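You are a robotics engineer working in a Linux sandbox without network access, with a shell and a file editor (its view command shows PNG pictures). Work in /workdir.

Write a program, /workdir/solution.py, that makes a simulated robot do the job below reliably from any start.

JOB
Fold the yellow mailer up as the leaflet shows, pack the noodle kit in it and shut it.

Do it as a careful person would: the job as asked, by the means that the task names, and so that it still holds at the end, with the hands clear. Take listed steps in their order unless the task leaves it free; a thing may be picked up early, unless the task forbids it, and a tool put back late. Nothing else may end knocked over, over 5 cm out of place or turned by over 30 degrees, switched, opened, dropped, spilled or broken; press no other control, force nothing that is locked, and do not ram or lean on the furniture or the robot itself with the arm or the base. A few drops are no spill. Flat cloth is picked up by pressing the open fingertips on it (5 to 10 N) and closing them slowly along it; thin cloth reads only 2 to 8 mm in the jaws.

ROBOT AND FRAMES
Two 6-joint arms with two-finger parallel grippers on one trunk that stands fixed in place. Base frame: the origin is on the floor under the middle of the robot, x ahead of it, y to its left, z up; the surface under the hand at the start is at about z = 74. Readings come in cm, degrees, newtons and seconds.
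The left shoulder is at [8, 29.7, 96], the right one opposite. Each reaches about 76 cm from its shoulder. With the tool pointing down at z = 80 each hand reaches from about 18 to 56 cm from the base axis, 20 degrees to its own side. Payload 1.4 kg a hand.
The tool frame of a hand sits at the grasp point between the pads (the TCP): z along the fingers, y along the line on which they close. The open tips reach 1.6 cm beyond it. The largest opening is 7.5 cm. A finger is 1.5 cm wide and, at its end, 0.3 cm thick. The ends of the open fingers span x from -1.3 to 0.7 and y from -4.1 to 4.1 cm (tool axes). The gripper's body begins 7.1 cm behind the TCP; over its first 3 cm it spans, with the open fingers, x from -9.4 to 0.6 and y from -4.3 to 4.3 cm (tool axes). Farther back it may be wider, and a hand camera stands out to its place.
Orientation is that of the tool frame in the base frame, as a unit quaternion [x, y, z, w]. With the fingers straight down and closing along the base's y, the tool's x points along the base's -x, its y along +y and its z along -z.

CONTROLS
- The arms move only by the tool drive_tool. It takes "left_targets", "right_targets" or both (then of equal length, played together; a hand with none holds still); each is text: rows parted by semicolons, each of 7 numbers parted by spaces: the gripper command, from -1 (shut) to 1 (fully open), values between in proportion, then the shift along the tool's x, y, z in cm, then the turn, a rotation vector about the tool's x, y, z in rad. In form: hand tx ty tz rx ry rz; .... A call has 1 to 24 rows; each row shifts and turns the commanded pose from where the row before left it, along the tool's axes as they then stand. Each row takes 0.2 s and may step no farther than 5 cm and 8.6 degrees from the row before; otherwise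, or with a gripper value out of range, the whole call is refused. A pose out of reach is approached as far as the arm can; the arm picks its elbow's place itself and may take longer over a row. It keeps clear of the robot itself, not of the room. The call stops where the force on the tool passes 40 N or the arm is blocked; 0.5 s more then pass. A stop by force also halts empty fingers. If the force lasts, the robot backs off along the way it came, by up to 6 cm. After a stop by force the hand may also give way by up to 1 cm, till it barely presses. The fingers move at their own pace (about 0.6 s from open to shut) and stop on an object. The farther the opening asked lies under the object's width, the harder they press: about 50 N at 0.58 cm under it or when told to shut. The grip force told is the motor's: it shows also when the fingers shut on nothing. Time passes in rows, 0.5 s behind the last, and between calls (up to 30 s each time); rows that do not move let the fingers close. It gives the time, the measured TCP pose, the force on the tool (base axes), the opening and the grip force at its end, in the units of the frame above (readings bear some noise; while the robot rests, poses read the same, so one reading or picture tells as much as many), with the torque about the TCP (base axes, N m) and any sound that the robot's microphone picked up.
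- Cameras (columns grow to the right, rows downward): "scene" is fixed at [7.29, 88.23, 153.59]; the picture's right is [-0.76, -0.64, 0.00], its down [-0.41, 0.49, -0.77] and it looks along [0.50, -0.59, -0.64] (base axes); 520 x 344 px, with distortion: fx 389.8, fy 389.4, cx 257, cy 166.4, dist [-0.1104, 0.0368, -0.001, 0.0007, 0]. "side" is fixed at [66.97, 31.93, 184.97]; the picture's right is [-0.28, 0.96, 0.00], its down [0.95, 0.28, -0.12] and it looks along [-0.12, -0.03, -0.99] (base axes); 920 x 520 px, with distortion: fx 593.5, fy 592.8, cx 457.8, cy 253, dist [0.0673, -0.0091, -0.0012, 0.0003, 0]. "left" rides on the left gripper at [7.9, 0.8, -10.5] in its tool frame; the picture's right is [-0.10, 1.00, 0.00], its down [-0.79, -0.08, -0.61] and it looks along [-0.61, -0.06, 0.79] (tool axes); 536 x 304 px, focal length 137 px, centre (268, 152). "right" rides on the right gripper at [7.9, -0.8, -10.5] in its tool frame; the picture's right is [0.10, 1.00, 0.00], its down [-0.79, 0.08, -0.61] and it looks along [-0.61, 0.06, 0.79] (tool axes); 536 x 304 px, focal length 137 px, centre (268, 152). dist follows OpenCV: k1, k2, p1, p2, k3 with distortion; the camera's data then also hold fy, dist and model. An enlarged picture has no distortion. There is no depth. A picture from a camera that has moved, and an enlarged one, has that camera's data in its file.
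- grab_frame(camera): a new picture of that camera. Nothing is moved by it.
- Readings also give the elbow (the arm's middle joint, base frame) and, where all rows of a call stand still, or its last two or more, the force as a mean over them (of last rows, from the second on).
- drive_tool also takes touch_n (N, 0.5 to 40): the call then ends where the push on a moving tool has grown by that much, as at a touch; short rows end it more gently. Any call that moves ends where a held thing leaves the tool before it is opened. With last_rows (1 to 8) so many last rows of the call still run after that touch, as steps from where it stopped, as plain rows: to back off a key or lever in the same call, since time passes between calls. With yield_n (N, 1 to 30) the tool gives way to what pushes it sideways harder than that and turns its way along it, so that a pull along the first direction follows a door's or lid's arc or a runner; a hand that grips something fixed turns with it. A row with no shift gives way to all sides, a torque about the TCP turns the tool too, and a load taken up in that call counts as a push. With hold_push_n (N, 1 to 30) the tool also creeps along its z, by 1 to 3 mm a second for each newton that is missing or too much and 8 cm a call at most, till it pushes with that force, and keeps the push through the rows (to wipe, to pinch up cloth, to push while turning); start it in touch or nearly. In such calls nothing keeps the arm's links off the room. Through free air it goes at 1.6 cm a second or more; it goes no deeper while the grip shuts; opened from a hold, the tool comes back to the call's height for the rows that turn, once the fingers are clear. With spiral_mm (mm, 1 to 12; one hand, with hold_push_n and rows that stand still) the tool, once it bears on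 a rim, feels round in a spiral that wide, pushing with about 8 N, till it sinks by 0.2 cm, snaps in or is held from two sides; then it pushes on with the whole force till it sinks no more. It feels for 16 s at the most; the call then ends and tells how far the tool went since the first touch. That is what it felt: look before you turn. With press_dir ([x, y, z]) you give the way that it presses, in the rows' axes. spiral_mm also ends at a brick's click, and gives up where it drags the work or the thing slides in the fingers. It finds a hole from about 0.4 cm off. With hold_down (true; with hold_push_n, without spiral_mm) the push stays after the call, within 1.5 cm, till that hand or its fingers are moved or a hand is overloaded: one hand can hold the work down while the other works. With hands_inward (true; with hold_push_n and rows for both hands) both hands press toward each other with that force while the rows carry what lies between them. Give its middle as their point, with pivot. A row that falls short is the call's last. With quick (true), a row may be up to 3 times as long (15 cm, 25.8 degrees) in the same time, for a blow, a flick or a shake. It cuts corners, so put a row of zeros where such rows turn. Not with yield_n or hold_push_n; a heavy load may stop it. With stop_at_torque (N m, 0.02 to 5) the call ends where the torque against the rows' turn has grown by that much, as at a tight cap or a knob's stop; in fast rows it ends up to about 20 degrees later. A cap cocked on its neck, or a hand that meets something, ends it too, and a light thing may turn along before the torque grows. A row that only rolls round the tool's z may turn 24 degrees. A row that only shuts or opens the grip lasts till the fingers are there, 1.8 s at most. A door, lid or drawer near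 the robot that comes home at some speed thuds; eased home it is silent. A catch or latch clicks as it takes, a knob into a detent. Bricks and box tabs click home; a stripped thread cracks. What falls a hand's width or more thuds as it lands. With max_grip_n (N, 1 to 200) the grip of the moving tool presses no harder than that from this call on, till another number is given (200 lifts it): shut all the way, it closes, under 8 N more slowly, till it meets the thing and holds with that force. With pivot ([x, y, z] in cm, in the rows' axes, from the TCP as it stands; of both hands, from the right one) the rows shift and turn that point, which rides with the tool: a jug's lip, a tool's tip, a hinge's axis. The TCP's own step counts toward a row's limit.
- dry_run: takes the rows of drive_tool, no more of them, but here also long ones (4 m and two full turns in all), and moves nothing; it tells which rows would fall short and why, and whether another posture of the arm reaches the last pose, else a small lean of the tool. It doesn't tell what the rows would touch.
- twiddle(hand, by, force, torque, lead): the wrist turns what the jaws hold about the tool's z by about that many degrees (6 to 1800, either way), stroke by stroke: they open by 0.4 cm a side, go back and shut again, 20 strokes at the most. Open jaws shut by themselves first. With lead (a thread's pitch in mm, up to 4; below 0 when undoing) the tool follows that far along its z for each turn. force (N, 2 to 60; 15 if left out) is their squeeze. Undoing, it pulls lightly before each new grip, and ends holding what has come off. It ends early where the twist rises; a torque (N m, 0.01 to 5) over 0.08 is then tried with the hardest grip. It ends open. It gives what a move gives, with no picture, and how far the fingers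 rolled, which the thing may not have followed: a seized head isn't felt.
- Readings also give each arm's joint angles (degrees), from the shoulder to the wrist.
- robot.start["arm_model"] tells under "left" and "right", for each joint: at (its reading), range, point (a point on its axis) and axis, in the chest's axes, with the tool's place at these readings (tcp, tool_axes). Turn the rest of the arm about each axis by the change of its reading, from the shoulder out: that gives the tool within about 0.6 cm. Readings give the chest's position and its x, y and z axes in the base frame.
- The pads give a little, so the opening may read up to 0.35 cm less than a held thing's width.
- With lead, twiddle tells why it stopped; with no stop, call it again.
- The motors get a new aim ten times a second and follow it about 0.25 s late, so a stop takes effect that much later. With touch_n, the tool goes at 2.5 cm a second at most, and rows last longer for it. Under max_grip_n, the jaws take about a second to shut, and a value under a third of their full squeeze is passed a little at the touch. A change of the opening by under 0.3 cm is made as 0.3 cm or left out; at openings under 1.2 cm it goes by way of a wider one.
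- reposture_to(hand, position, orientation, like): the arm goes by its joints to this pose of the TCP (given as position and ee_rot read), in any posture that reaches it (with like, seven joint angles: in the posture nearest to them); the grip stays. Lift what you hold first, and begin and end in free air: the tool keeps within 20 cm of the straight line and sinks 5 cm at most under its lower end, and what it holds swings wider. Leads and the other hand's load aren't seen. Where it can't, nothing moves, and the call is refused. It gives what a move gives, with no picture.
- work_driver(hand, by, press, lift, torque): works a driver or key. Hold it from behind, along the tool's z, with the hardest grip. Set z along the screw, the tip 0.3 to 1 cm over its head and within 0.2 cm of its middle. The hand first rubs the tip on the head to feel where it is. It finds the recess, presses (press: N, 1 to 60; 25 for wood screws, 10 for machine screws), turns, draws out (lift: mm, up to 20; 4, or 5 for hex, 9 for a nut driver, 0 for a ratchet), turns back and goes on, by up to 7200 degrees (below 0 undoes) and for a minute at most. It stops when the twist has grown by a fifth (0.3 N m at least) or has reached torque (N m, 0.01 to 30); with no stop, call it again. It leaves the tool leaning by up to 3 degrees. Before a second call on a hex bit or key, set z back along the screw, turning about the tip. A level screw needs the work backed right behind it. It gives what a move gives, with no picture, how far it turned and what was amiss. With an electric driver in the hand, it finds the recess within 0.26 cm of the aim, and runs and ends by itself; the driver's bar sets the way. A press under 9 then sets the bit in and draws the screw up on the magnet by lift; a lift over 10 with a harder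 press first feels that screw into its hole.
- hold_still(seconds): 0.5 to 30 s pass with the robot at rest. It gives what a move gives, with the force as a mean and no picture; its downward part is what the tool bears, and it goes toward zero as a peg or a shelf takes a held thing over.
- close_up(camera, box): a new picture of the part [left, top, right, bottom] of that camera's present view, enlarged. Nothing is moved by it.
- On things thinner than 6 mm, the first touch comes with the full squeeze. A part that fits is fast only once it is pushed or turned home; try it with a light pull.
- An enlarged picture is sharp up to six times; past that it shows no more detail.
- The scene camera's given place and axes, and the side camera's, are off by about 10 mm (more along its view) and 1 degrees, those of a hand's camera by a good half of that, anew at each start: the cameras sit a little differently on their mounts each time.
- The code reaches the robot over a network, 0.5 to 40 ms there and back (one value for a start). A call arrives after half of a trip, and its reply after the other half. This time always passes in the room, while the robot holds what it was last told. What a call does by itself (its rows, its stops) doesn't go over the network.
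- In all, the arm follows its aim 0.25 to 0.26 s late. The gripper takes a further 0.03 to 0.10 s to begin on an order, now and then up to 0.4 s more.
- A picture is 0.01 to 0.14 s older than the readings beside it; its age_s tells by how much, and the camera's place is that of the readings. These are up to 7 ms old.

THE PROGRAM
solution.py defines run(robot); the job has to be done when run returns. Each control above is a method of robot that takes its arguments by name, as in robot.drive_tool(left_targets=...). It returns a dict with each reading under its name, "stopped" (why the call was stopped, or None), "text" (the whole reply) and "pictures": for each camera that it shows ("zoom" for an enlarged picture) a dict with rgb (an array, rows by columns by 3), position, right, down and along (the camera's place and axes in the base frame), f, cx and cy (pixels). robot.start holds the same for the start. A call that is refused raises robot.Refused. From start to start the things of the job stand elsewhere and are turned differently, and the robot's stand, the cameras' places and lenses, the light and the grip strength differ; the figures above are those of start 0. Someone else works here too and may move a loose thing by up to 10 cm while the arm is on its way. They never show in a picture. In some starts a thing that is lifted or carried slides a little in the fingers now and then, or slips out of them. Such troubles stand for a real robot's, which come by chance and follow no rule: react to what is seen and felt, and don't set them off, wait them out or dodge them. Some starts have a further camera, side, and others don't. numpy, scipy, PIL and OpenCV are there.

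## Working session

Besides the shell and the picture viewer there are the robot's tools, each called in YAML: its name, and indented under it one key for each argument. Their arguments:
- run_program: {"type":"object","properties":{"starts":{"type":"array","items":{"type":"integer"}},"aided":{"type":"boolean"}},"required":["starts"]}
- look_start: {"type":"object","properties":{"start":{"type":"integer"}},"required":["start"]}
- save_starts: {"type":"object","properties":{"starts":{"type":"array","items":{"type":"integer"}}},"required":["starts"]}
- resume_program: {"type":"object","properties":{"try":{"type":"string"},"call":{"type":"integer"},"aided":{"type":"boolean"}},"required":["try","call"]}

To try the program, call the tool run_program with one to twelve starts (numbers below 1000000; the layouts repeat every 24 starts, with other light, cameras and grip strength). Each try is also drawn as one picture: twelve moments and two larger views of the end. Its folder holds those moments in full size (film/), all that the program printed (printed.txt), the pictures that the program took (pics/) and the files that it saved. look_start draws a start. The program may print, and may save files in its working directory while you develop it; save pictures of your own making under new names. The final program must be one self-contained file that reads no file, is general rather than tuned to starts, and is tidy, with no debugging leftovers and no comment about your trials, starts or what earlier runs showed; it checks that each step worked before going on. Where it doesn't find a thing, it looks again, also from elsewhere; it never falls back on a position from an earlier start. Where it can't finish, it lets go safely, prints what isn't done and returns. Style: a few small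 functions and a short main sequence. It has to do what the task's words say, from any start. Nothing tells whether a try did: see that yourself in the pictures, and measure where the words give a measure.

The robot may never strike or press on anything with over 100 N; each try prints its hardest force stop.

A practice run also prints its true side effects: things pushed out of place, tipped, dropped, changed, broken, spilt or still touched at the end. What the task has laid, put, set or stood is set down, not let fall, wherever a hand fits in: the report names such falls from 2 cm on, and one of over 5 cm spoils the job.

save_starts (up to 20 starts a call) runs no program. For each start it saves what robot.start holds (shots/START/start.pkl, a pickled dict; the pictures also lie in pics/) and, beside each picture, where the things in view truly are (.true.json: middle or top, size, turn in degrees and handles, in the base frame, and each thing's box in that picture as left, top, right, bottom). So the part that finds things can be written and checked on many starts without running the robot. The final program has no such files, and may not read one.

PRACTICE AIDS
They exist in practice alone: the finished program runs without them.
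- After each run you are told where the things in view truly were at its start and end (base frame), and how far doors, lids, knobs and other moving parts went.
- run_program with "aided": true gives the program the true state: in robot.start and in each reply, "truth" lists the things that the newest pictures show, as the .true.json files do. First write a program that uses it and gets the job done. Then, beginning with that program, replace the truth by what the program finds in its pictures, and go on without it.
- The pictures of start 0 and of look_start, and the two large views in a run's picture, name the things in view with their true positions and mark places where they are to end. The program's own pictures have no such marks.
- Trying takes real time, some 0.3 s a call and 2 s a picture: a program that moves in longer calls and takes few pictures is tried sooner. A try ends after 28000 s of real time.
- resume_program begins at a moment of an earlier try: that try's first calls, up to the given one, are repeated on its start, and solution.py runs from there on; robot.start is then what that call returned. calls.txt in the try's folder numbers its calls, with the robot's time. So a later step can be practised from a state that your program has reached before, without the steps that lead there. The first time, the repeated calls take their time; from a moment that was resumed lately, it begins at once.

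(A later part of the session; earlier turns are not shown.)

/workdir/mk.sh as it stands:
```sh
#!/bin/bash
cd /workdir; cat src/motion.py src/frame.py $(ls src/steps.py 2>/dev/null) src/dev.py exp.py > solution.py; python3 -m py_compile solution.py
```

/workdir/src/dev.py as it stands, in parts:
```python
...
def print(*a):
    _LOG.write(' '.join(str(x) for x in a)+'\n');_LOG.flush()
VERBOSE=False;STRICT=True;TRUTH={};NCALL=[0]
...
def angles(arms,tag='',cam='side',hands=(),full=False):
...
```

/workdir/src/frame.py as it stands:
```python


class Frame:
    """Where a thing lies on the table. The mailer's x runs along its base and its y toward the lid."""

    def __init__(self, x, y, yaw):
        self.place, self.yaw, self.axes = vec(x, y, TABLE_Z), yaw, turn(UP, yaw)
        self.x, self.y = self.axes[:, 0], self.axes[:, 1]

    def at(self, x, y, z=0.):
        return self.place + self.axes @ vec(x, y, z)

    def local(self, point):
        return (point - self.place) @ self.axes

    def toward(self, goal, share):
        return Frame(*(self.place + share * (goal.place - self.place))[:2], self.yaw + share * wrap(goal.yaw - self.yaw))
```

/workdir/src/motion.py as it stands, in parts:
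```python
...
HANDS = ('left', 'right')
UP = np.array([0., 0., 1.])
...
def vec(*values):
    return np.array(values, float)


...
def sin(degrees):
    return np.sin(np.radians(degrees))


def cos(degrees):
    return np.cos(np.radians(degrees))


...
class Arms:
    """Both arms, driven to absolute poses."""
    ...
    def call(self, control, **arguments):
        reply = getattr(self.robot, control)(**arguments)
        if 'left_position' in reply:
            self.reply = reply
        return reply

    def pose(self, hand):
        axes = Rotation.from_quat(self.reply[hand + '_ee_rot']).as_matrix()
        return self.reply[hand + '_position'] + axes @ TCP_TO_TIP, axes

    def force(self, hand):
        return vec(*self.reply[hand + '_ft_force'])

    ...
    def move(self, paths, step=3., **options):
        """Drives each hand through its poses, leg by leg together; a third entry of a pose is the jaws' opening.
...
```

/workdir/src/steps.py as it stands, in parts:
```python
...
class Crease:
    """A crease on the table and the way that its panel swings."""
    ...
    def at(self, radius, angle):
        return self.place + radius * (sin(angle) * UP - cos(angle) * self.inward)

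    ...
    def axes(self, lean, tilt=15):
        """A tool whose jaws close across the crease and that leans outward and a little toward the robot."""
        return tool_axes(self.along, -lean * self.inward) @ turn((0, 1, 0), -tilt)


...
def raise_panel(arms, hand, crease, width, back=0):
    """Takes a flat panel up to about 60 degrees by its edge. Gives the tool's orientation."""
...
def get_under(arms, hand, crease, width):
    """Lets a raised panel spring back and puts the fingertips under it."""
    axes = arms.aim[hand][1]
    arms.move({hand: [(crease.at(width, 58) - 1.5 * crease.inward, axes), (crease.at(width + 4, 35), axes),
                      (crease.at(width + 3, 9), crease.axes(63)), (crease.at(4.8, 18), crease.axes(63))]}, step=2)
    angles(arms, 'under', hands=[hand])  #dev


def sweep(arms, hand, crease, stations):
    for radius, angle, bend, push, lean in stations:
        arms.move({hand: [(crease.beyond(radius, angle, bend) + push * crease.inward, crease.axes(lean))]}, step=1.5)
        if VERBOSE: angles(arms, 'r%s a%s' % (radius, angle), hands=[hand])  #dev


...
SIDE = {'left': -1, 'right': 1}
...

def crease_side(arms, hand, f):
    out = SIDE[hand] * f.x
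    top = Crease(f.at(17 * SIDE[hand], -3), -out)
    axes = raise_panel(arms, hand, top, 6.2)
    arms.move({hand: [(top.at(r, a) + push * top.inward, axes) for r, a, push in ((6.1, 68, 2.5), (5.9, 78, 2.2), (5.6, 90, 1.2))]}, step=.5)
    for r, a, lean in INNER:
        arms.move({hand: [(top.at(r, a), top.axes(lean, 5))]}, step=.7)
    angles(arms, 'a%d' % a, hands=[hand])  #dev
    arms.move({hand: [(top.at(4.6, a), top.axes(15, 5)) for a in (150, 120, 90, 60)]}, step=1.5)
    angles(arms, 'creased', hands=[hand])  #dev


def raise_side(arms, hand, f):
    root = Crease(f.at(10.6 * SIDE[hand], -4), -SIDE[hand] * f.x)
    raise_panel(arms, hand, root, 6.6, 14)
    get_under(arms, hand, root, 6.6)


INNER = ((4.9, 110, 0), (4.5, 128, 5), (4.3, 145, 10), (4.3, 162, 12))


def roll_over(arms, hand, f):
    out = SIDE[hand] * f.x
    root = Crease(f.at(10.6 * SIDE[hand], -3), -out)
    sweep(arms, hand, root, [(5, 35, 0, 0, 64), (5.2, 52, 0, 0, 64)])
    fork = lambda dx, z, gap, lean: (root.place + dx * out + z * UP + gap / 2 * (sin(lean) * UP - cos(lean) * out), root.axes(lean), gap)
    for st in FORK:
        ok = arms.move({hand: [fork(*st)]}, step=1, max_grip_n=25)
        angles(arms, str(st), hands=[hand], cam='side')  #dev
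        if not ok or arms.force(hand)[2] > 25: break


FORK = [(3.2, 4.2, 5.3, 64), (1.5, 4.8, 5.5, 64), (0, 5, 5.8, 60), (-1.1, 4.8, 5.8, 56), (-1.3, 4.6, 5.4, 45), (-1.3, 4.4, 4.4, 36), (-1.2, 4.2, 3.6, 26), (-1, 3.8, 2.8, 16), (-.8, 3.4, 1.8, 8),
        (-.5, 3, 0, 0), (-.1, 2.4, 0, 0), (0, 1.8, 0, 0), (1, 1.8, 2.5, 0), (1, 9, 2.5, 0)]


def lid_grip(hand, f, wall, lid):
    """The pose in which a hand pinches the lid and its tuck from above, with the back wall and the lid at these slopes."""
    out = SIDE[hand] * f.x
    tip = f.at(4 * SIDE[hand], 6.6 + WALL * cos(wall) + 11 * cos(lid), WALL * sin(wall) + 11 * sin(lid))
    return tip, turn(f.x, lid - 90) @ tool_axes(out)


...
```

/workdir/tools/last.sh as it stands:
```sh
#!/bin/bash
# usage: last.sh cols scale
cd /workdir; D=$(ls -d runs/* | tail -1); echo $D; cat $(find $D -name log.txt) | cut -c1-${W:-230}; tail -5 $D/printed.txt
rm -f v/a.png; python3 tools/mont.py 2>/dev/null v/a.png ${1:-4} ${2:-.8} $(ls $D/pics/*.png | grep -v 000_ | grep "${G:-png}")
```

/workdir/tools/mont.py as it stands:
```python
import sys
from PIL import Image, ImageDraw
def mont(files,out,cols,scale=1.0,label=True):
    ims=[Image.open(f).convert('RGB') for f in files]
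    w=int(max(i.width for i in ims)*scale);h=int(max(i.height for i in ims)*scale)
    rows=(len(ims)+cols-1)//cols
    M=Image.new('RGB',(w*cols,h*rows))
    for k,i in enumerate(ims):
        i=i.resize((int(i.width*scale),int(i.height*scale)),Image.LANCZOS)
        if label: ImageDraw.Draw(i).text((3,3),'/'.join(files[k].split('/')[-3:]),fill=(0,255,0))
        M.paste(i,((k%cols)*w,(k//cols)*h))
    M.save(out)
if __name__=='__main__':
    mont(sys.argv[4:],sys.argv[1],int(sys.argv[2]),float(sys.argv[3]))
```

```bash
cd /workdir; python3 - <<'EOF'
s=open('src/steps.py').read()
old=s[s.index('def crease_side'):s.index('def lid_grip')]
new='''def raise_side(arms, hand, f):
    top = Crease(f.at(17 * SIDE[hand], -2), -SIDE[hand] * f.x)
    raise_panel(arms, hand, top, 6.2)
    get_under(arms, hand, top, 6.2)


def roll_over(arms, hand, f):
    out = SIDE[hand] * f.x
    root = Crease(f.at(10.6 * SIDE[hand], -2), -out)
    sweep(arms, hand, root, [(10.3, 8, 28, 0, 64), (10, 25, 28, 0, 64), (9.8, 48, 28, 0, 64)])
    fork = lambda dx, z, gap, lean: (root.place + dx * out + z * UP + gap / 2 * (sin(lean) * UP - cos(lean) * out), root.axes(lean), gap)
    for st in FORK:
        ok = arms.move({hand: [fork(*st)]}, step=1, max_grip_n=40)
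        angles(arms, str(st), hands=[hand], cam='side')  #dev
        if not ok or arms.force(hand)[2] > 25: break


FORK = [(4.1, 4.7, 5.5, 64), (1.3, 4.4, 6, 62), (-.8, 4.1, 5.6, 58), (-1.1, 3.6, 4.6, 45), (-1.1, 3.3, 3.5, 33), (-.9, 3.1, 2.2, 17),
        (-.6, 3, 1.3, 6), (-.4, 3, 0, 0), (-.4, 3, 0, 0), (.6, 3, 2.5, 0), (.6, 9, 2.5, 0)]


'''
s=s.replace(old,new)
open('src/steps.py','w').write(s)
EOF
cat > exp.py <<'EOF'
def main(robot):
    global VERBOSE
    arms=Arms(robot);f=angles(arms,'start',hands=HANDS,full=True)
    arms.aim['right']=arms.pose('right');VERBOSE=True
    raise_side(arms,'left',f)
    f=angles(arms,'raised',full=True)
    roll_over(arms,'left',f)
    angles(arms,'end',full=True);arms.call('grab_frame',camera='scene')
EOF
./mk.sh
```

```text
(no output)
```

resume_program:
  try: "runs/066_start10"
  call: 180
  aided: true

```text
start 10: the program ran to its end; ended at 360 s after 48 calls; force stops 0; side effects: kit front is still touched; kit left inner is still touched; picture: runs/067_start10/film.png
truly, at the start (base frame, cm): yellow mailer middle [37.1, 2.7, 74.1], turned -106.0 degrees; noodle kit middle [67.0, -23.2, 75.9], turned 130.0 degrees; yellow mailer inside top [37.5, 2.6, 74.2], turned -106.0 degrees; yellow mailer right inner wall middle [31.6, -16.9, 74.1], turned to 0.0 degrees (shut 90.0, open 0.0); yellow mailer right wall top middle [32.5, -13.7, 74.1], turned to 0.0 degrees (shut 90.0, open 0.0); yellow mailer right back ear middle [42.7, -12.7, 74.1], turned to 0.0 degrees (shut 90.0, open 0.0); yellow mailer right outer wall middle [33.4, -10.5, 74.1], turned to 0.0 degrees (shut 90.0, open 0.0); yellow mailer left front ear middle [31.5, 18.1, 74.1], turned to -0.0 degrees (shut 90.0, open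 0.0); yellow mailer front wall middle [27.8, 5.3, 74.1], turned to 0.0 degrees (shut 90.0, open 0.0); yellow mailer left outer wall middle [40.8, 15.9, 74.1], turned to 0.0 degrees (shut 90.0, open 0.0); yellow mailer left wall top middle [41.7, 19.1, 74.1], turned to 0.0 degrees (shut 90.0, open 0.0); yellow mailer right lid wing middle [52.6, -14.3, 74.1], turned to 0.0 degrees (shut 90.0, open 0.0); yellow mailer left inner wall middle [42.6, 22.3, 74.1], turned to 0.0 degrees (shut 90.0, open 0.0); yellow mailer right front ear middle [24.3, -7.5, 74.1], turned to -0.0 degrees (shut 90.0, open 0.0); yellow mailer left back ear middle [49.9, 12.9, 74.1], turned to 0.0 degrees (shut 90.0, open 0.0); yellow mailer back wall middle [46.4, 0.1, 74.1], turned to -0.0 degrees (shut 90.0, open 0.0)
truly, at the end (base frame, cm): yellow mailer middle [41.3, 0.1, 74.1], turned -95.0 degrees; noodle kit middle [67.0, -23.2, 75.9], turned 130.0 degrees; yellow mailer inside top [41.7, 0.0, 74.2], turned -95.0 degrees; yellow mailer left inner wall middle [42.3, 11.8, 80.9], turned to 76.1 degrees (shut 90.0, open 0.0); yellow mailer right front ear middle [36.7, -10.0, 77.1], turned to 88.3 degrees (shut 90.0, open 0.0); yellow mailer left wall top middle [42.5, 14.5, 79.2], turned to 24.9 degrees (shut 90.0, open 0.0); yellow mailer front wall middle [34.7, 0.6, 77.2], turned to 89.9 degrees (shut 90.0, open 0.0); yellow mailer left front ear middle [38.5, 10.7, 77.1], turned to 89.2 degrees (shut 90.0, open 0.0); yellow mailer left outer wall middle [42.3, 12.5, 76.6], turned to 52.0 degrees (shut 90.0, open 0.0); yellow mailer left back ear middle [46.0, 10.1, 77.2], turned to 88.9 degrees (shut 90.0, open 0.0); yellow mailer left lid wing middle [49.7, 11.5, 87.0], turned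 to 4.2 degrees (shut 90.0, open 0.0); yellow mailer right outer wall middle [40.1, -13.6, 74.1], turned to 0.3 degrees (shut 90.0, open 0.0); yellow mailer right back ear middle [44.2, -10.5, 77.2], turned to 91.5 degrees (shut 90.0, open 0.0); yellow mailer right wall top middle [39.8, -16.9, 74.1], turned to -0.0 degrees (shut 90.0, open 0.0); yellow mailer back wall middle [48.0, -0.5, 77.2], turned to 86.8 degrees (shut 90.0, open 0.0); yellow mailer lid middle [48.8, -0.6, 86.8], turned to -1.9 degrees (shut 90.0, open 0.0)
truly, parts that move: yellow mailer right inner wall turns from 90 (shut) to 0 (open) degrees: 0 at the start, 0 to 0 on the way, -0 at the end; yellow mailer right wall top turns from 90 (shut) to 0 (open) degrees: 0 at the start, 0 to 0 on the way, -0 at the end; yellow mailer right back ear turns from 90 (shut) to 0 (open) degrees: 0 at the start, 0 to 91.6 on the way, 91.5 at the end; yellow mailer right outer wall turns from 90 (shut) to 0 (open) degrees: 0 at the start, 0 to 0.3 on the way, 0.3 at the end; yellow mailer left front ear turns from 90 (shut) to 0 (open) degrees: -0 at the start, -0 to 90.7 on the way, 89.2 at the end; yellow mailer front wall turns from 90 (shut) to 0 (open) degrees: 0 at the start, 0 to 90 on the way, 89.9 at the end; yellow mailer left outer wall turns from 90 (shut) to 0 (open) degrees: 0 at the start, -0.1 to 90.5 on the way, 52 at the end; yellow mailer left wall top turns from 90 (shut) to 0 (open) degrees: 0 at the start, 0 to 51.7 on the way, 24.9 at the end
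```

```bash
cd /workdir; G=scene tools/last.sh
```

```text
runs/067_start10
#1 start: M(41.4, 0.3, 74.1, -95.0, 0) BW=88 FW=90 LBE=90 LFE=90 LLW=4 RBE=92 RFE=88  | l tip(-19.9 6.2 12.8) aim(-19.9 6.2 12.8) F(2 -1 -1) | r tip(4.5 -7.0 2.7) aim(4.5 -7.0 2.7) F(0 0 14) w0.14
#12 pried: M(41.4, 0.0, 74.1, -95.0, 0) LIW=10 LWT=9  | l tip(-22.3 -2.1 2.0) aim(-20.0 -2.0 1.8) F(-6 2 1)
#14 raised: LIW=48  | l tip(-19.8 -2.0 5.3) aim(-17.7 -1.9 5.1) F(-5 2 6)
#16 under: LIW=21 LWT=1  | l tip(-21.8 -2.1 1.3) aim(-21.6 -1.9 1.3) F(-1 1 -1)
#17 raised: M(41.3, 0.0, 74.1, -95.0, 0) BW=88 FW=90 LBE=90 LFE=90 LIW=21 RBE=92 RFE=88 
#19 r10.3 a8: LIW=29 LOW=6 LWT=4  | l tip(-20.2 -2.2 3.0) aim(-20.1 -2.0 3.3) F(-1 2 -1)
#21 r10 a25: LIW=33 LOW=22 LWT=7  | l tip(-18.6 -2.1 5.5) aim(-18.5 -2.0 5.7) F(-2 2 -2)
#23 r9.8 a48: LIW=35 LOW=45  | l tip(-15.8 -2.2 8.1) aim(-15.6 -2.0 8.1) F(-2 2 -1)
#25 (4.1, 4.7, 5.5, 64): LOW=67  | l tip(-13.6 -2.1 7.4) aim(-13.5 -2.0 7.2) F(-0 0 1) w5.50
#27 (1.3, 4.4, 6, 62): LIW=32 LOW=90  | l tip(-10.5 -2.3 7.3) aim(-10.5 -2.0 7.0) F(-1 2 1) w6.10
#29 (-0.8, 4.1, 5.6, 58): L=2 LIW=58 LWT=15  | l tip(-8.8 -2.1 6.6) aim(-8.4 -2.0 6.5) F(-5 0 1) w5.53
#31 (-1.1, 3.6, 4.6, 45): LIW=94  | l tip(-8.4 -1.8 5.4) aim(-8.1 -2.0 5.2) F(-5 1 3) w4.61
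#33 (-1.1, 3.3, 3.5, 33): M(41.4, -0.2, 74.1, -96.0, 0) LIW=120 LWT=12  | l tip(-8.3 -2.0 4.6) aim(-8.2 -2.3 4.3) F(0 2 -1) w3.49
#35 (-0.9, 3.1, 2.2, 17): M(41.3, -0.2, 74.1, -95.0, 0) LIW=142  | l tip(-8.7 -1.8 3.9) aim(-8.8 -2.0 3.4) F(1 -1 0) w2.09
  !#36 stopped in row 2 (left hand): the held thing left the tool; the commanded pose is now the measured one
#38 (-0.6, 3, 1.3, 6): LIW=132 LWT=35  | l tip(-9.1 -1.8 3.4) aim(-9.5 -2.0 3.1) F(-1 -1 2) w1.33
#40 (-0.4, 3, 0, 0): M(41.3, -0.1, 74.1, -96.0, 0) LIW=128 LWT=52  | l tip(-9.4 -1.9 3.2) aim(-10.3 -2.2 3.0) F(1 -3 1) w0.53
#42 (-0.4, 3, 0, 0):  | l tip(-9.4 -1.9 3.2) aim(-10.3 -2.2 3.0) F(1 -1 1) w0.53
#44 (0.6, 3, 2.5, 0): M(41.3, 0.0, 74.1, -95.0, 0) LWT=42  | l tip(-9.6 -1.9 3.0) aim(-9.9 -2.0 3.0) F(1 -2 -1) w2.55
#46 (0.6, 9, 2.5, 0): L=-2 LIW=76 LOW=52 LWT=25  | l tip(-9.9 -2.2 8.8) aim(-9.9 -2.0 9.0) F(-0 0 -1) w2.54
#47 end: M(41.3, 0.1, 74.1, -95.0, 0) BW=87 FW=90 L=-2 LBE=89 LFE=89 LIW=76 LLW=4 LOW=52 LWT=25 RBE=92 RFE=88 
```

```bash
cd /workdir; python3 - <<'EOF'
s=open('src/steps.py').read()
s=s.replace("(10, 25, 28, 0, 64), (9.8, 48, 28, 0, 64)","(9.4, 25, 28, 0, 64), (8.6, 48, 28, 0, 64)")
old=s[s.index('FORK = ['):s.index('def lid_grip')]
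s=s.replace(old,'''FORK = [(3.8, 3.6, 4.5, 64), (.7, 4.2, 4.3, 64), (-.6, 4.2, 4.4, 64), (-1.3, 4.1, 4.8, 62), (-1.5, 3.8, 5.1, 54), (-1.5, 3.4, 5.4, 46), (-1.5, 2.7, 5.3, 29), (-1.4, 2.2, 4.6, 18),
        (-1.2, 2.2, 2.8, 8), (-1, 2.2, 1.3, 2), (-.9, 2.2, 0, 0), (-.9, 2.2, 0, 0), (.3, 2.2, 2.5, 0), (.3, 9, 2.5, 0)]


''')
open('src/steps.py','w').write(s)
EOF
cat > exp.py <<'EOF'
def main(robot):
    global VERBOSE
    arms=Arms(robot);f=angles(arms,'start',hands=HANDS,full=True)
    VERBOSE=True
    roll_over(arms,'left',f)
    angles(arms,'end',full=True);arms.call('grab_frame',camera='scene')
EOF
./mk.sh
```

```text
(no output)
```

resume_program:
  try: "runs/067_start10"
  call: 197
  aided: true

```text
start 10: the program ran to its end; ended at 365 s after 39 calls; force stops 0; side effects: kit front is still touched; picture: runs/068_start10/film.png
truly, at the start (base frame, cm): yellow mailer middle [37.1, 2.7, 74.1], turned -106.0 degrees; noodle kit middle [67.0, -23.2, 75.9], turned 130.0 degrees; yellow mailer inside top [37.5, 2.6, 74.2], turned -106.0 degrees; yellow mailer right inner wall middle [31.6, -16.9, 74.1], turned to 0.0 degrees (shut 90.0, open 0.0); yellow mailer right wall top middle [32.5, -13.7, 74.1], turned to 0.0 degrees (shut 90.0, open 0.0); yellow mailer right back ear middle [42.7, -12.7, 74.1], turned to 0.0 degrees (shut 90.0, open 0.0); yellow mailer right outer wall middle [33.4, -10.5, 74.1], turned to 0.0 degrees (shut 90.0, open 0.0); yellow mailer left front ear middle [31.5, 18.1, 74.1], turned to -0.0 degrees (shut 90.0, open 0.0); yellow mailer front wall middle [27.8, 5.3, 74.1], turned to 0.0 degrees (shut 90.0, open 0.0); yellow mailer left outer wall middle [40.8, 15.9, 74.1], turned to 0.0 degrees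 (shut 90.0, open 0.0); yellow mailer left wall top middle [41.7, 19.1, 74.1], turned to 0.0 degrees (shut 90.0, open 0.0); yellow mailer right lid wing middle [52.6, -14.3, 74.1], turned to 0.0 degrees (shut 90.0, open 0.0); yellow mailer left inner wall middle [42.6, 22.3, 74.1], turned to 0.0 degrees (shut 90.0, open 0.0); yellow mailer right front ear middle [24.3, -7.5, 74.1], turned to -0.0 degrees (shut 90.0, open 0.0); yellow mailer left back ear middle [49.9, 12.9, 74.1], turned to 0.0 degrees (shut 90.0, open 0.0); yellow mailer back wall middle [46.4, 0.1, 74.1], turned to -0.0 degrees (shut 90.0, open 0.0)
truly, at the end (base frame, cm): yellow mailer middle [41.3, -0.2, 74.2], turned -95.0 degrees; noodle kit middle [67.0, -23.2, 75.9], turned 130.0 degrees; yellow mailer inside top [41.7, -0.3, 74.3], turned -95.0 degrees; yellow mailer left inner wall middle [42.3, 11.2, 80.7], turned to 60.9 degrees (shut 90.0, open 0.0); yellow mailer right front ear middle [36.7, -10.3, 77.1], turned to 88.2 degrees (shut 90.0, open 0.0); yellow mailer left wall top middle [42.5, 14.1, 79.4], turned to 48.2 degrees (shut 90.0, open 0.0); yellow mailer front wall middle [34.7, 0.3, 77.3], turned to 90.0 degrees (shut 90.0, open 0.0); yellow mailer left front ear middle [38.5, 10.4, 77.3], turned to 89.5 degrees (shut 90.0, open 0.0); yellow mailer left outer wall middle [42.4, 12.2, 76.8], turned to 51.2 degrees (shut 90.0, open 0.0); yellow mailer left back ear middle [46.1, 9.8, 77.5], turned to 88.0 degrees (shut 90.0, open 0.0); yellow mailer left lid wing middle [49.7, 11.0, 87.2], turned to 4.2 degrees (shut 90.0, open 0.0); yellow mailer right outer wall middle [40.1, -13.9, 74.1], turned to 0.6 degrees (shut 90.0, open 0.0); yellow mailer right back ear middle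 [44.2, -10.8, 77.3], turned to 91.4 degrees (shut 90.0, open 0.0); yellow mailer right wall top middle [39.8, -17.2, 74.1], turned to -0.0 degrees (shut 90.0, open 0.0); yellow mailer back wall middle [48.1, -0.9, 77.3], turned to 85.0 degrees (shut 90.0, open 0.0); yellow mailer lid middle [48.8, -1.0, 86.9], turned to 1.1 degrees (shut 90.0, open 0.0)
truly, parts that move: yellow mailer right inner wall turns from 90 (shut) to 0 (open) degrees: 0 at the start, 0 to 0 on the way, -0 at the end; yellow mailer right wall top turns from 90 (shut) to 0 (open) degrees: 0 at the start, 0 to 0 on the way, -0 at the end; yellow mailer right back ear turns from 90 (shut) to 0 (open) degrees: 0 at the start, 0 to 91.6 on the way, 91.4 at the end; yellow mailer right outer wall turns from 90 (shut) to 0 (open) degrees: 0 at the start, 0 to 0.6 on the way, 0.6 at the end; yellow mailer left front ear turns from 90 (shut) to 0 (open) degrees: -0 at the start, -0 to 105.5 on the way, 89.5 at the end; yellow mailer front wall turns from 90 (shut) to 0 (open) degrees: 0 at the start, 0 to 90.1 on the way, 90 at the end; yellow mailer left outer wall turns from 90 (shut) to 0 (open) degrees: 0 at the start, -0.1 to 90.8 on the way, 51.2 at the end; yellow mailer left wall top turns from 90 (shut) to 0 (open) degrees: 0 at the start, 0 to 91.1 on the way, 48.2 at the end
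```

```bash
cd /workdir; G=scene tools/last.sh
```

```text
runs/068_start10
#1 start: M(41.3, 0.0, 74.1, -95.0, 0) BW=88 FW=90 LBE=90 LFE=90 LIW=21 RBE=92 RFE=88  | l tip(-21.8 -2.1 1.3) aim(-21.8 -2.1 1.3) F(0 1 -2) | r tip(4.4 -7.0 2.7) aim(4.4 -7.0 2.7) F(-0 0 14) w0.14
#3 r10.3 a8: LIW=29 LLW=4 LOW=6 LWT=5  | l tip(-20.1 -1.9 3.1) aim(-20.1 -2.0 3.3) F(-1 1 -2)
#5 r9.4 a25: LIW=33 LOW=23 LWT=7  | l tip(-18.1 -1.9 5.1) aim(-18.1 -2.0 5.2) F(-2 1 -1)
#7 r8.6 a48: LIW=27 LOW=50 LWT=5  | l tip(-15.3 -1.9 7.0) aim(-15.3 -2.0 6.9) F(-2 1 -1)
#9 (3.8, 3.6, 4.5, 64): LIW=24 LOW=75  | l tip(-13.5 -1.8 5.7) aim(-13.4 -2.0 5.6) F(-1 -1 1) w4.50
#11 (0.7, 4.2, 4.3, 64): M(41.4, -0.6, 74.1, -96.0, 0) LBE=103 LFE=105 LOW=91 LWT=13  | l tip(-11.3 -1.9 6.1) aim(-10.9 -2.3 6.1) F(-9 0 1) w4.18
#13 (-0.6, 4.2, 4.4, 64): M(41.3, -1.1, 74.1, -97.0, 0) LBE=101 LIW=39 LWT=28  | l tip(-10.2 -2.0 6.4) aim(-10.1 -2.4 6.2) F(-3 1 2) w4.48
#15 (-1.3, 4.1, 4.8, 62): L=2 LBE=97 LFE=101 LIW=43  | l tip(-9.3 -2.1 6.6) aim(-9.2 -2.4 6.2) F(-3 -1 1) w4.80
#17 (-1.5, 3.8, 5.1, 54): LIW=48 LWT=38  | l tip(-8.7 -2.0 6.1) aim(-8.6 -2.4 5.9) F(-4 0 2) w5.12
#19 (-1.5, 3.4, 5.4, 46): LBE=94 LFE=97 LWT=46  | l tip(-8.2 -1.9 5.7) aim(-8.2 -2.4 5.3) F(-2 1 1) w5.43
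#21 (-1.5, 2.7, 5.3, 29): LBE=92 LFE=93 LIW=51 LWT=64  | l tip(-7.5 -2.0 4.5) aim(-7.8 -2.4 4.0) F(-0 0 1) w5.33
#23 (-1.4, 2.2, 4.6, 18): LFE=90 LIW=54 LWT=80  | l tip(-7.7 -2.0 3.3) aim(-8.0 -2.4 2.9) F(-0 -1 1) w4.65
#25 (-1.2, 2.2, 2.8, 8): BW=86 LBE=90 LIW=63 LOW=89 LWT=91  | l tip(-8.5 -2.0 2.9) aim(-9.0 -2.4 2.4) F(1 -1 2) w2.83
  !#26 stopped in row 2 (left hand): the held thing left the tool; the commanded pose is now the measured one
  !#27 stopped in row 1 (left hand): the held thing left the tool; the commanded pose is now the measured one
#29 (-1, 2.2, 1.3, 2): M(41.2, -0.8, 74.1, -96.0, 0) LIW=105 LWT=74  | l tip(-9.5 -2.1 2.4) aim(-9.7 -2.1 2.2) F(0 1 -1) w1.33
#31 (-0.9, 2.2, 0, 0): LIW=108 LWT=72  | l tip(-9.4 -2.0 2.3) aim(-10.3 -2.2 2.2) F(0 -2 2) w0.56
#33 (-0.9, 2.2, 0, 0):  | l tip(-9.4 -2.0 2.4) aim(-10.3 -2.2 2.2) F(1 -1 2) w0.56
#35 (0.3, 2.2, 2.5, 0): M(41.3, -0.4, 74.2, -95.0, 0) LIW=100  | l tip(-9.7 -1.8 2.3) aim(-10.0 -2.0 2.2) F(1 1 1) w2.48
#37 (0.3, 9, 2.5, 0): M(41.3, -0.2, 74.2, -95.0, 1) LBE=88 LIW=61 LOW=51 LWT=48  | l tip(-9.7 -2.1 8.7) aim(-9.8 -2.0 9.0) F(1 0 -1) w2.48
#38 end: M(41.3, -0.2, 74.2, -95.0, 1) BW=85 FW=90 LBE=88 LFE=90 LIW=61 LLW=4 LOW=51 LWT=48 RBE=91 RFE=88 
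```

```bash
cd /workdir; cat >> src/dev.py <<'EOF'
def peek(arms,cam,point,half=24):
    p=arms.call('grab_frame',camera=cam)['pictures'][cam];d=point-vec(*p['position'])
    u=p['cx']+p['f']*(d@p['right'])/(d@p['along']);v=p['cy']+p['f']*(d@p['down'])/(d@p['along'])
    return arms.call('close_up',camera=cam,box=[int(u-half*1.5),int(v-half),int(u+half*1.5),int(v+half)])
EOF
cat > exp.py <<'EOF'
def main(robot):
    arms=Arms(robot);f=angles(arms,'start',hands=HANDS,full=True)
    peek(arms,'right',f.at(-10,0,2),45);peek(arms,'right',f.at(-10,3,1),20);peek(arms,'left',f.at(-10,-3,3),30)
EOF
./mk.sh
```

```text
(no output)
```

resume_program:
  try: "runs/068_start10"
  call: 230
  aided: true

```text
start 10: the program ran to its end; ended at 362 s after 7 calls; force stops 0; side effects: kit front is still touched; kit left side is still touched; kit left inner is still touched; picture: runs/069_start10/film.png
truly, at the start (base frame, cm): yellow mailer middle [37.1, 2.7, 74.1], turned -106.0 degrees; noodle kit middle [67.0, -23.2, 75.9], turned 130.0 degrees; yellow mailer inside top [37.5, 2.6, 74.2], turned -106.0 degrees; yellow mailer right inner wall middle [31.6, -16.9, 74.1], turned to 0.0 degrees (shut 90.0, open 0.0); yellow mailer right wall top middle [32.5, -13.7, 74.1], turned to 0.0 degrees (shut 90.0, open 0.0); yellow mailer right back ear middle [42.7, -12.7, 74.1], turned to 0.0 degrees (shut 90.0, open 0.0); yellow mailer right outer wall middle [33.4, -10.5, 74.1], turned to 0.0 degrees (shut 90.0, open 0.0); yellow mailer left front ear middle [31.5, 18.1, 74.1], turned to -0.0 degrees (shut 90.0, open 0.0); yellow mailer front wall middle [27.8, 5.3, 74.1], turned to 0.0 degrees (shut 90.0, open 0.0); yellow mailer left outer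 wall middle [40.8, 15.9, 74.1], turned to 0.0 degrees (shut 90.0, open 0.0); yellow mailer left wall top middle [41.7, 19.1, 74.1], turned to 0.0 degrees (shut 90.0, open 0.0); yellow mailer right lid wing middle [52.6, -14.3, 74.1], turned to 0.0 degrees (shut 90.0, open 0.0); yellow mailer left inner wall middle [42.6, 22.3, 74.1], turned to 0.0 degrees (shut 90.0, open 0.0); yellow mailer right front ear middle [24.3, -7.5, 74.1], turned to -0.0 degrees (shut 90.0, open 0.0); yellow mailer left back ear middle [49.9, 12.9, 74.1], turned to 0.0 degrees (shut 90.0, open 0.0); yellow mailer back wall middle [46.4, 0.1, 74.1], turned to -0.0 degrees (shut 90.0, open 0.0)
truly, at the end (base frame, cm): yellow mailer middle [41.3, -0.6, 74.1], turned -96.0 degrees; noodle kit middle [67.0, -23.2, 75.9], turned 130.0 degrees; yellow mailer inside top [41.7, -0.6, 74.2], turned -96.0 degrees; yellow mailer left front ear middle [38.7, 10.1, 77.1], turned to 89.8 degrees (shut 90.0, open 0.0); yellow mailer left inner wall middle [42.4, 9.5, 77.5], turned to 107.9 degrees (shut 90.0, open 0.0); yellow mailer left outer wall middle [42.4, 9.9, 77.3], turned to 90.3 degrees (shut 90.0, open 0.0); yellow mailer left wall top middle [42.4, 9.6, 80.5], turned to 72.3 degrees (shut 90.0, open 0.0); yellow mailer right front ear middle [36.6, -10.6, 77.1], turned to 88.2 degrees (shut 90.0, open 0.0); yellow mailer left back ear middle [46.3, 9.3, 77.4], turned to 89.9 degrees (shut 90.0, open 0.0); yellow mailer front wall middle [34.7, 0.1, 77.2], turned to 89.6 degrees (shut 90.0, open 0.0); yellow mailer right outer wall middle [39.9, -14.2, 74.1], turned to 0.3 degrees (shut 90.0, open 0.0); yellow mailer right back ear middle [44.1, -11.2, 77.3], turned to 91.4 degrees (shut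 90.0, open 0.0); yellow mailer right wall top middle [39.6, -17.5, 74.1], turned to -0.0 degrees (shut 90.0, open 0.0); yellow mailer left lid wing middle [49.9, 10.6, 87.1], turned to 4.2 degrees (shut 90.0, open 0.0); yellow mailer back wall middle [48.1, -1.3, 77.2], turned to 85.2 degrees (shut 90.0, open 0.0); yellow mailer right inner wall middle [39.2, -20.8, 74.1], turned to -0.0 degrees (shut 90.0, open 0.0)
truly, parts that move: yellow mailer right inner wall turns from 90 (shut) to 0 (open) degrees: 0 at the start, 0 to 0 on the way, -0 at the end; yellow mailer right wall top turns from 90 (shut) to 0 (open) degrees: 0 at the start, 0 to 0 on the way, -0 at the end; yellow mailer right back ear turns from 90 (shut) to 0 (open) degrees: 0 at the start, 0 to 91.5 on the way, 91.4 at the end; yellow mailer right outer wall turns from 90 (shut) to 0 (open) degrees: 0 at the start, 0 to 0.3 on the way, 0.3 at the end; yellow mailer left front ear turns from 90 (shut) to 0 (open) degrees: -0 at the start, -0 to 105.5 on the way, 89.8 at the end; yellow mailer front wall turns from 90 (shut) to 0 (open) degrees: 0 at the start, 0 to 90.1 on the way, 89.6 at the end; yellow mailer left outer wall turns from 90 (shut) to 0 (open) degrees: 0 at the start, 0 to 90.8 on the way, 90.3 at the end; yellow mailer left wall top turns from 90 (shut) to 0 (open) degrees: 0 at the start, 0 to 91.1 on the way, 72.3 at the end
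```

```bash
cd /workdir; G=zoom tools/last.sh 2 1; ls runs/069*/pics
```

```text
runs/069_start10
#1 start: M(41.3, -0.6, 74.1, -96.0, 0) BW=85 FW=90 LBE=90 LFE=90 LIW=108 LLW=4 LOW=90 LWT=72 RBE=91 RFE=88  | l tip(-9.4 -1.9 2.4) aim(-9.4 -1.9 2.4) F(1 -1 1) w0.56 | r tip(4.4 -7.0 2.8) aim(4.4 -7.0 2.8) F(0 -1 2) w0.11
272_side.json
272_side.png
273_side.json
273_side.png
274_right.json
274_right.png
275_zoom.json
275_zoom.png
276_right.json
276_right.png
277_zoom.json
277_zoom.png
278_left.json
278_left.png
279_zoom.json
279_zoom.png
```

View /workdir/v/a.png

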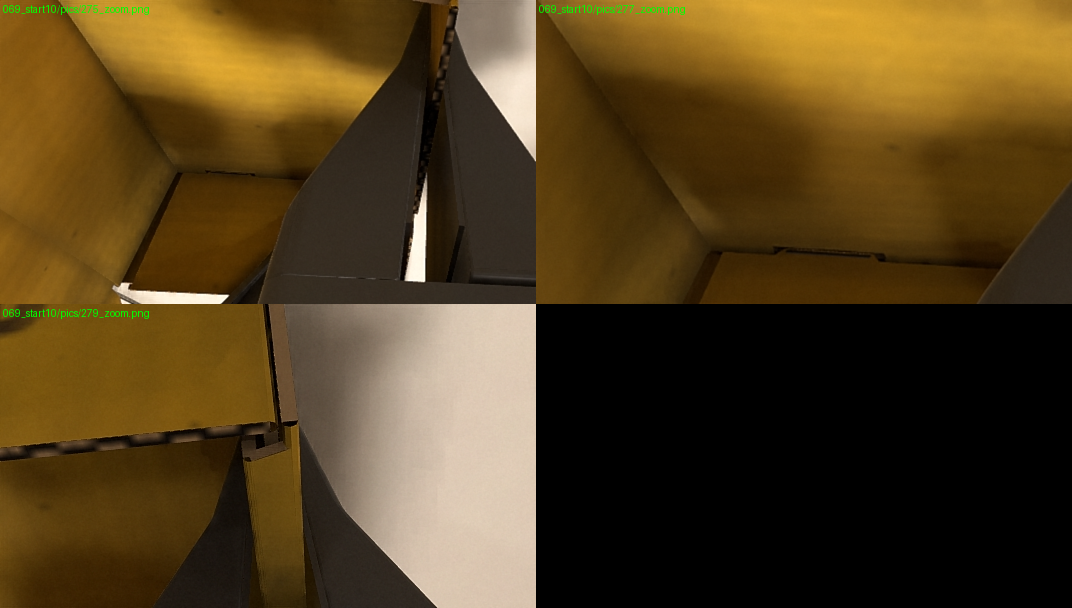

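```bash
cd /workdir; cat > exp.py <<'EOF'
def main(robot):
    arms=Arms(robot);f=angles(arms,'start',hands=HANDS,full=True)
    tip,axes=arms.pose('left')
    arms.move({'left':[(tip,axes)]*3},max_grip_n=7);angles(arms,'7N',hands=['left']);print(arms.reply['left_grip_force'])
    for d in (.3,.6,.9,1.2):
        arms.move({'left':[(tip-d*UP,axes)]});angles(arms,str(d),hands=['left'])
    peek(arms,'right',f.at(-10,3,1),20)
    arms.move({'left':[(tip-d*UP,axes,2.5)]*2});angles(arms,'open',hands=['left'])
    arms.move({'left':[(tip+7*UP,axes)]});angles(arms,'up',hands=['left'],full=True)
EOF
./mk.sh
```

```text
(no output)
```

resume_program:
  try: "runs/068_start10"
  call: 230
  aided: true

```text
start 10: the program ran to its end; ended at 368 s after 17 calls; force stops 0; side effects: kit front is still touched; picture: runs/070_start10/film.png
truly, at the start (base frame, cm): yellow mailer middle [37.1, 2.7, 74.1], turned -106.0 degrees; noodle kit middle [67.0, -23.2, 75.9], turned 130.0 degrees; yellow mailer inside top [37.5, 2.6, 74.2], turned -106.0 degrees; yellow mailer right inner wall middle [31.6, -16.9, 74.1], turned to 0.0 degrees (shut 90.0, open 0.0); yellow mailer right wall top middle [32.5, -13.7, 74.1], turned to 0.0 degrees (shut 90.0, open 0.0); yellow mailer right back ear middle [42.7, -12.7, 74.1], turned to 0.0 degrees (shut 90.0, open 0.0); yellow mailer right outer wall middle [33.4, -10.5, 74.1], turned to 0.0 degrees (shut 90.0, open 0.0); yellow mailer left front ear middle [31.5, 18.1, 74.1], turned to -0.0 degrees (shut 90.0, open 0.0); yellow mailer front wall middle [27.8, 5.3, 74.1], turned to 0.0 degrees (shut 90.0, open 0.0); yellow mailer left outer wall middle [40.8, 15.9, 74.1], turned to 0.0 degrees (shut 90.0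, open 0.0); yellow mailer left wall top middle [41.7, 19.1, 74.1], turned to 0.0 degrees (shut 90.0, open 0.0); yellow mailer right lid wing middle [52.6, -14.3, 74.1], turned to 0.0 degrees (shut 90.0, open 0.0); yellow mailer left inner wall middle [42.6, 22.3, 74.1], turned to 0.0 degrees (shut 90.0, open 0.0); yellow mailer right front ear middle [24.3, -7.5, 74.1], turned to -0.0 degrees (shut 90.0, open 0.0); yellow mailer left back ear middle [49.9, 12.9, 74.1], turned to 0.0 degrees (shut 90.0, open 0.0); yellow mailer back wall middle [46.4, 0.1, 74.1], turned to -0.0 degrees (shut 90.0, open 0.0)
truly, at the end (base frame, cm): yellow mailer middle [41.3, -0.5, 74.1], turned -96.0 degrees; noodle kit middle [67.0, -23.2, 75.9], turned 130.0 degrees; yellow mailer inside top [41.7, -0.6, 74.2], turned -96.0 degrees; yellow mailer left wall top middle [42.3, 9.8, 80.3], turned to 83.4 degrees (shut 90.0, open 0.0); yellow mailer right front ear middle [36.6, -10.6, 77.1], turned to 88.2 degrees (shut 90.0, open 0.0); yellow mailer front wall middle [34.7, 0.1, 77.2], turned to 89.8 degrees (shut 90.0, open 0.0); yellow mailer left inner wall middle [42.3, 9.5, 77.3], turned to 95.9 degrees (shut 90.0, open 0.0); yellow mailer left outer wall middle [42.3, 10.0, 77.2], turned to 89.6 degrees (shut 90.0, open 0.0); yellow mailer left back ear middle [46.1, 9.4, 77.2], turned to 89.6 degrees (shut 90.0, open 0.0); yellow mailer left lid wing middle [49.6, 10.8, 87.0], turned to 4.2 degrees (shut 90.0, open 0.0); yellow mailer right outer wall middle [39.9, -14.2, 74.1], turned to 0.3 degrees (shut 90.0, open 0.0); yellow mailer right back ear middle [44.1, -11.1, 77.2], turned to 91.4 degrees (shut 90.0, open 0.0); yellow mailer right wall top middle [39.6, -17.5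, 74.1], turned to -0.0 degrees (shut 90.0, open 0.0); yellow mailer back wall middle [48.0, -1.2, 77.2], turned to 87.0 degrees (shut 90.0, open 0.0); yellow mailer lid middle [48.6, -1.2, 86.8], turned to -0.7 degrees (shut 90.0, open 0.0); yellow mailer right inner wall middle [39.3, -20.7, 74.1], turned to -0.0 degrees (shut 90.0, open 0.0)
truly, parts that move: yellow mailer right inner wall turns from 90 (shut) to 0 (open) degrees: 0 at the start, 0 to 0 on the way, -0 at the end; yellow mailer right wall top turns from 90 (shut) to 0 (open) degrees: 0 at the start, 0 to 0 on the way, -0 at the end; yellow mailer right back ear turns from 90 (shut) to 0 (open) degrees: 0 at the start, 0 to 91.4 on the way, 91.4 at the end; yellow mailer right outer wall turns from 90 (shut) to 0 (open) degrees: 0 at the start, 0 to 0.3 on the way, 0.3 at the end; yellow mailer left front ear turns from 90 (shut) to 0 (open) degrees: -0 at the start, -0 to -0 on the way, -0 at the end; yellow mailer front wall turns from 90 (shut) to 0 (open) degrees: 0 at the start, 0 to 89.8 on the way, 89.8 at the end; yellow mailer left outer wall turns from 90 (shut) to 0 (open) degrees: 0 at the start, 0 to 90.4 on the way, 89.6 at the end; yellow mailer left wall top turns from 90 (shut) to 0 (open) degrees: 0 at the start, 0 to 87.4 on the way, 83.4 at the end
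```

```bash
cd /workdir; G=zoom tools/last.sh 2 1
```

```text
runs/070_start10
#1 start: M(41.3, -0.6, 74.1, -96.0, 0) BW=85 FW=90 LBE=90 LIW=108 LLW=4 LOW=90 LWT=72 RBE=91 RFE=88  | l tip(-9.4 -1.9 2.4) aim(-9.4 -1.9 2.4) F(1 -1 1) w0.56 | r tip(4.4 -7.0 2.8) aim(4.4 -7.0 2.8) F(0 -1 2) w0.11
#3 7N:  | l tip(-9.4 -2.0 2.4) aim(-9.4 -1.9 2.4) F(2 1 1) w0.63
8.5
#5 0.3:  | l tip(-9.4 -2.0 2.2) aim(-9.4 -1.9 2.1) F(1 -1 6) w0.63
#7 0.6: LIW=98 LWT=82  | l tip(-9.4 -2.0 2.1) aim(-9.4 -1.9 1.8) F(1 -1 10) w0.64
#9 0.9: LIW=93 LWT=87  | l tip(-9.5 -2.0 1.9) aim(-9.4 -1.9 1.5) F(2 -3 13) w0.65
#11 1.2:  | l tip(-9.5 -2.0 1.7) aim(-9.4 -1.9 1.2) F(1 -2 13) w0.65
#15 open:  | l tip(-10.1 -2.2 1.1) aim(-9.4 -1.9 1.2) F(1 0 -0) w2.54
#17 up: M(41.3, -0.5, 74.1, -96.0, 0) BW=87 FW=90 LBE=90 LIW=96 LLW=4 LOW=90 LWT=83 RBE=91 RFE=88  | l tip(-9.8 -2.4 9.2) aim(-9.3 -1.9 9.4) F(1 0 -1) w2.54
```

```bash
cd /workdir; cat > exp.py <<'EOF'
def main(robot):
    arms=Arms(robot);f=angles(arms,'start',hands=HANDS,full=True)
    print([k for k in arms.reply])
    axes=Crease(f.place,f.x).axes(62,10)
    arms.gap['left']=0
    arms.move({'left':[(f.at(-9,-1,10),arms.aim['left'][1]),(f.at(-9,-1,8),axes)]})
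    for z in (7,6.6,6.3,6,5.7,5.4,5,4.5,4):
        arms.move({'left':[(f.at(-9,-1,z),axes)]});t=arms.reply['text'];angles(arms,str(z),hands=['left'])
        if arms.force('left')[2]>25: break
    print(t)
    arms.move({'left':[(f.at(-9,-1,12),axes)]});angles(arms,'up',hands=['left'],full=True)
    peek(arms,'right',f.at(-10,3,1),20)
EOF
./mk.sh; grep -il "click\|thud\|sound" runs/*/log.txt runs/*/printed.txt | head; grep -h "!#" runs/*/log.txt | sed 's/[0-9.]\+/N/g' | cut -c1-110 | sort | uniq -c | sort -rn | head -20
```

```text
     56   !#N  right hand out of reach, approached as far as the arm can: row N (row N: the arm would meet the other a
     15   !#N  left hand out of reach, approached as far as the arm can: row N (row N: joint N at its end (N is at the
      9   !#N stopped in row N (left hand): the force on the tool passed its limit at N N (the readings are from after
      8   !#N  the left forearm leant on something, up to N N
      7   !#N stopped in row N (right hand): the force on the tool passed its limit at N N (the readings are from afte
      4   !#N  right hand out of reach, approached as far as the arm can: row N (row N: joint N at its end (N is at th
      3   !#N stopped in row N (left hand): the held thing left the tool; the commanded pose is now the measured one
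      2   !#N stopped in row N (right hand): the held thing left the tool; the commanded pose is now the measured one
```

resume_program:
  try: "runs/070_start10"
  call: 247
  aided: true

```text
start 10: the program ran to its end; ended at 379 s after 24 calls; force stops 0; side effects: kit front is still touched; kit left dust is still touched; picture: runs/071_start10/film.png
truly, at the start (base frame, cm): yellow mailer middle [37.1, 2.7, 74.1], turned -106.0 degrees; noodle kit middle [67.0, -23.2, 75.9], turned 130.0 degrees; yellow mailer inside top [37.5, 2.6, 74.2], turned -106.0 degrees; yellow mailer right inner wall middle [31.6, -16.9, 74.1], turned to 0.0 degrees (shut 90.0, open 0.0); yellow mailer right wall top middle [32.5, -13.7, 74.1], turned to 0.0 degrees (shut 90.0, open 0.0); yellow mailer right back ear middle [42.7, -12.7, 74.1], turned to 0.0 degrees (shut 90.0, open 0.0); yellow mailer right outer wall middle [33.4, -10.5, 74.1], turned to 0.0 degrees (shut 90.0, open 0.0); yellow mailer left front ear middle [31.5, 18.1, 74.1], turned to -0.0 degrees (shut 90.0, open 0.0); yellow mailer front wall middle [27.8, 5.3, 74.1], turned to 0.0 degrees (shut 90.0, open 0.0); yellow mailer left outer wall middle [40.8, 15.9, 74.1], turned to 0.0 degrees (shut 90.0, open 0.0); yellow mailer left wall top middle [41.7, 19.1, 74.1], turned to 0.0 degrees (shut 90.0, open 0.0); yellow mailer right lid wing middle [52.6, -14.3, 74.1], turned to 0.0 degrees (shut 90.0, open 0.0); yellow mailer left inner wall middle [42.6, 22.3, 74.1], turned to 0.0 degrees (shut 90.0, open 0.0); yellow mailer right front ear middle [24.3, -7.5, 74.1], turned to -0.0 degrees (shut 90.0, open 0.0); yellow mailer left back ear middle [49.9, 12.9, 74.1], turned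 to 0.0 degrees (shut 90.0, open 0.0); yellow mailer back wall middle [46.4, 0.1, 74.1], turned to -0.0 degrees (shut 90.0, open 0.0)
truly, at the end (base frame, cm): yellow mailer middle [41.3, -0.6, 74.3], turned -96.0 degrees; noodle kit middle [67.0, -23.2, 75.9], turned 130.0 degrees; yellow mailer inside top [41.7, -0.6, 74.4], turned -96.0 degrees; yellow mailer right front ear middle [36.6, -10.6, 77.1], turned to 88.2 degrees (shut 90.0, open 0.0); yellow mailer left wall top middle [42.2, 9.7, 80.5], turned to 95.4 degrees (shut 90.0, open 0.0); yellow mailer front wall middle [34.7, 0.1, 77.2], turned to 91.2 degrees (shut 90.0, open 0.0); yellow mailer left lid wing middle [49.7, 10.7, 87.4], turned to 1.3 degrees (shut 90.0, open 0.0); yellow mailer left outer wall middle [42.3, 9.9, 77.4], turned to 89.6 degrees (shut 90.0, open 0.0); yellow mailer left inner wall middle [42.3, 9.4, 77.4], turned to 83.9 degrees (shut 90.0, open 0.0); yellow mailer left back ear middle [46.1, 9.3, 77.5], turned to 89.6 degrees (shut 90.0, open 0.0); yellow mailer right outer wall middle [39.8, -14.2, 74.3], turned to 0.3 degrees (shut 90.0, open 0.0); yellow mailer right back ear middle [43.9, -11.2, 77.5], turned to 91.4 degrees (shut 90.0, open 0.0); yellow mailer right wall top middle [39.5, -17.5, 74.3], turned to -0.0 degrees (shut 90.0, open 0.0); yellow mailer lid middle [48.4, -1.4, 87.1], turned to -2.4 degrees (shut 90.0, open 0.0); yellow mailer back wall middle [47.9, -1.3, 77.6], turned to 87.2 degrees (shut 90.0, open 0.0); yellow mailer right inner wall middle [39.1, -20.8, 74.3], turned to -0.0 degrees (shut 90.0, open 0.0)
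truly, parts that move: yellow mailer right inner wall turns from 90 (shut) to 0 (open) degrees: 0 at the start, 0 to 0 on the way, -0 at the end; yellow mailer right wall top turns from 90 (shut) to 0 (open) degrees: 0 at the start, 0 to 0 on the way, -0 at the end; yellow mailer right back ear turns from 90 (shut) to 0 (open) degrees: 0 at the start, 0 to 91.4 on the way, 91.4 at the end; yellow mailer right outer wall turns from 90 (shut) to 0 (open) degrees: 0 at the start, 0 to 0.3 on the way, 0.3 at the end; yellow mailer left front ear turns from 90 (shut) to 0 (open) degrees: -0 at the start, -0 to -0 on the way, -0 at the end; yellow mailer front wall turns from 90 (shut) to 0 (open) degrees: 0 at the start, 0 to 91.2 on the way, 91.2 at the end; yellow mailer left outer wall turns from 90 (shut) to 0 (open) degrees: 0 at the start, 0 to 90.5 on the way, 89.6 at the end; yellow mailer left wall top turns from 90 (shut) to 0 (open) degrees: 0 at the start, 0 to 95.8 on the way, 95.4 at the end
```

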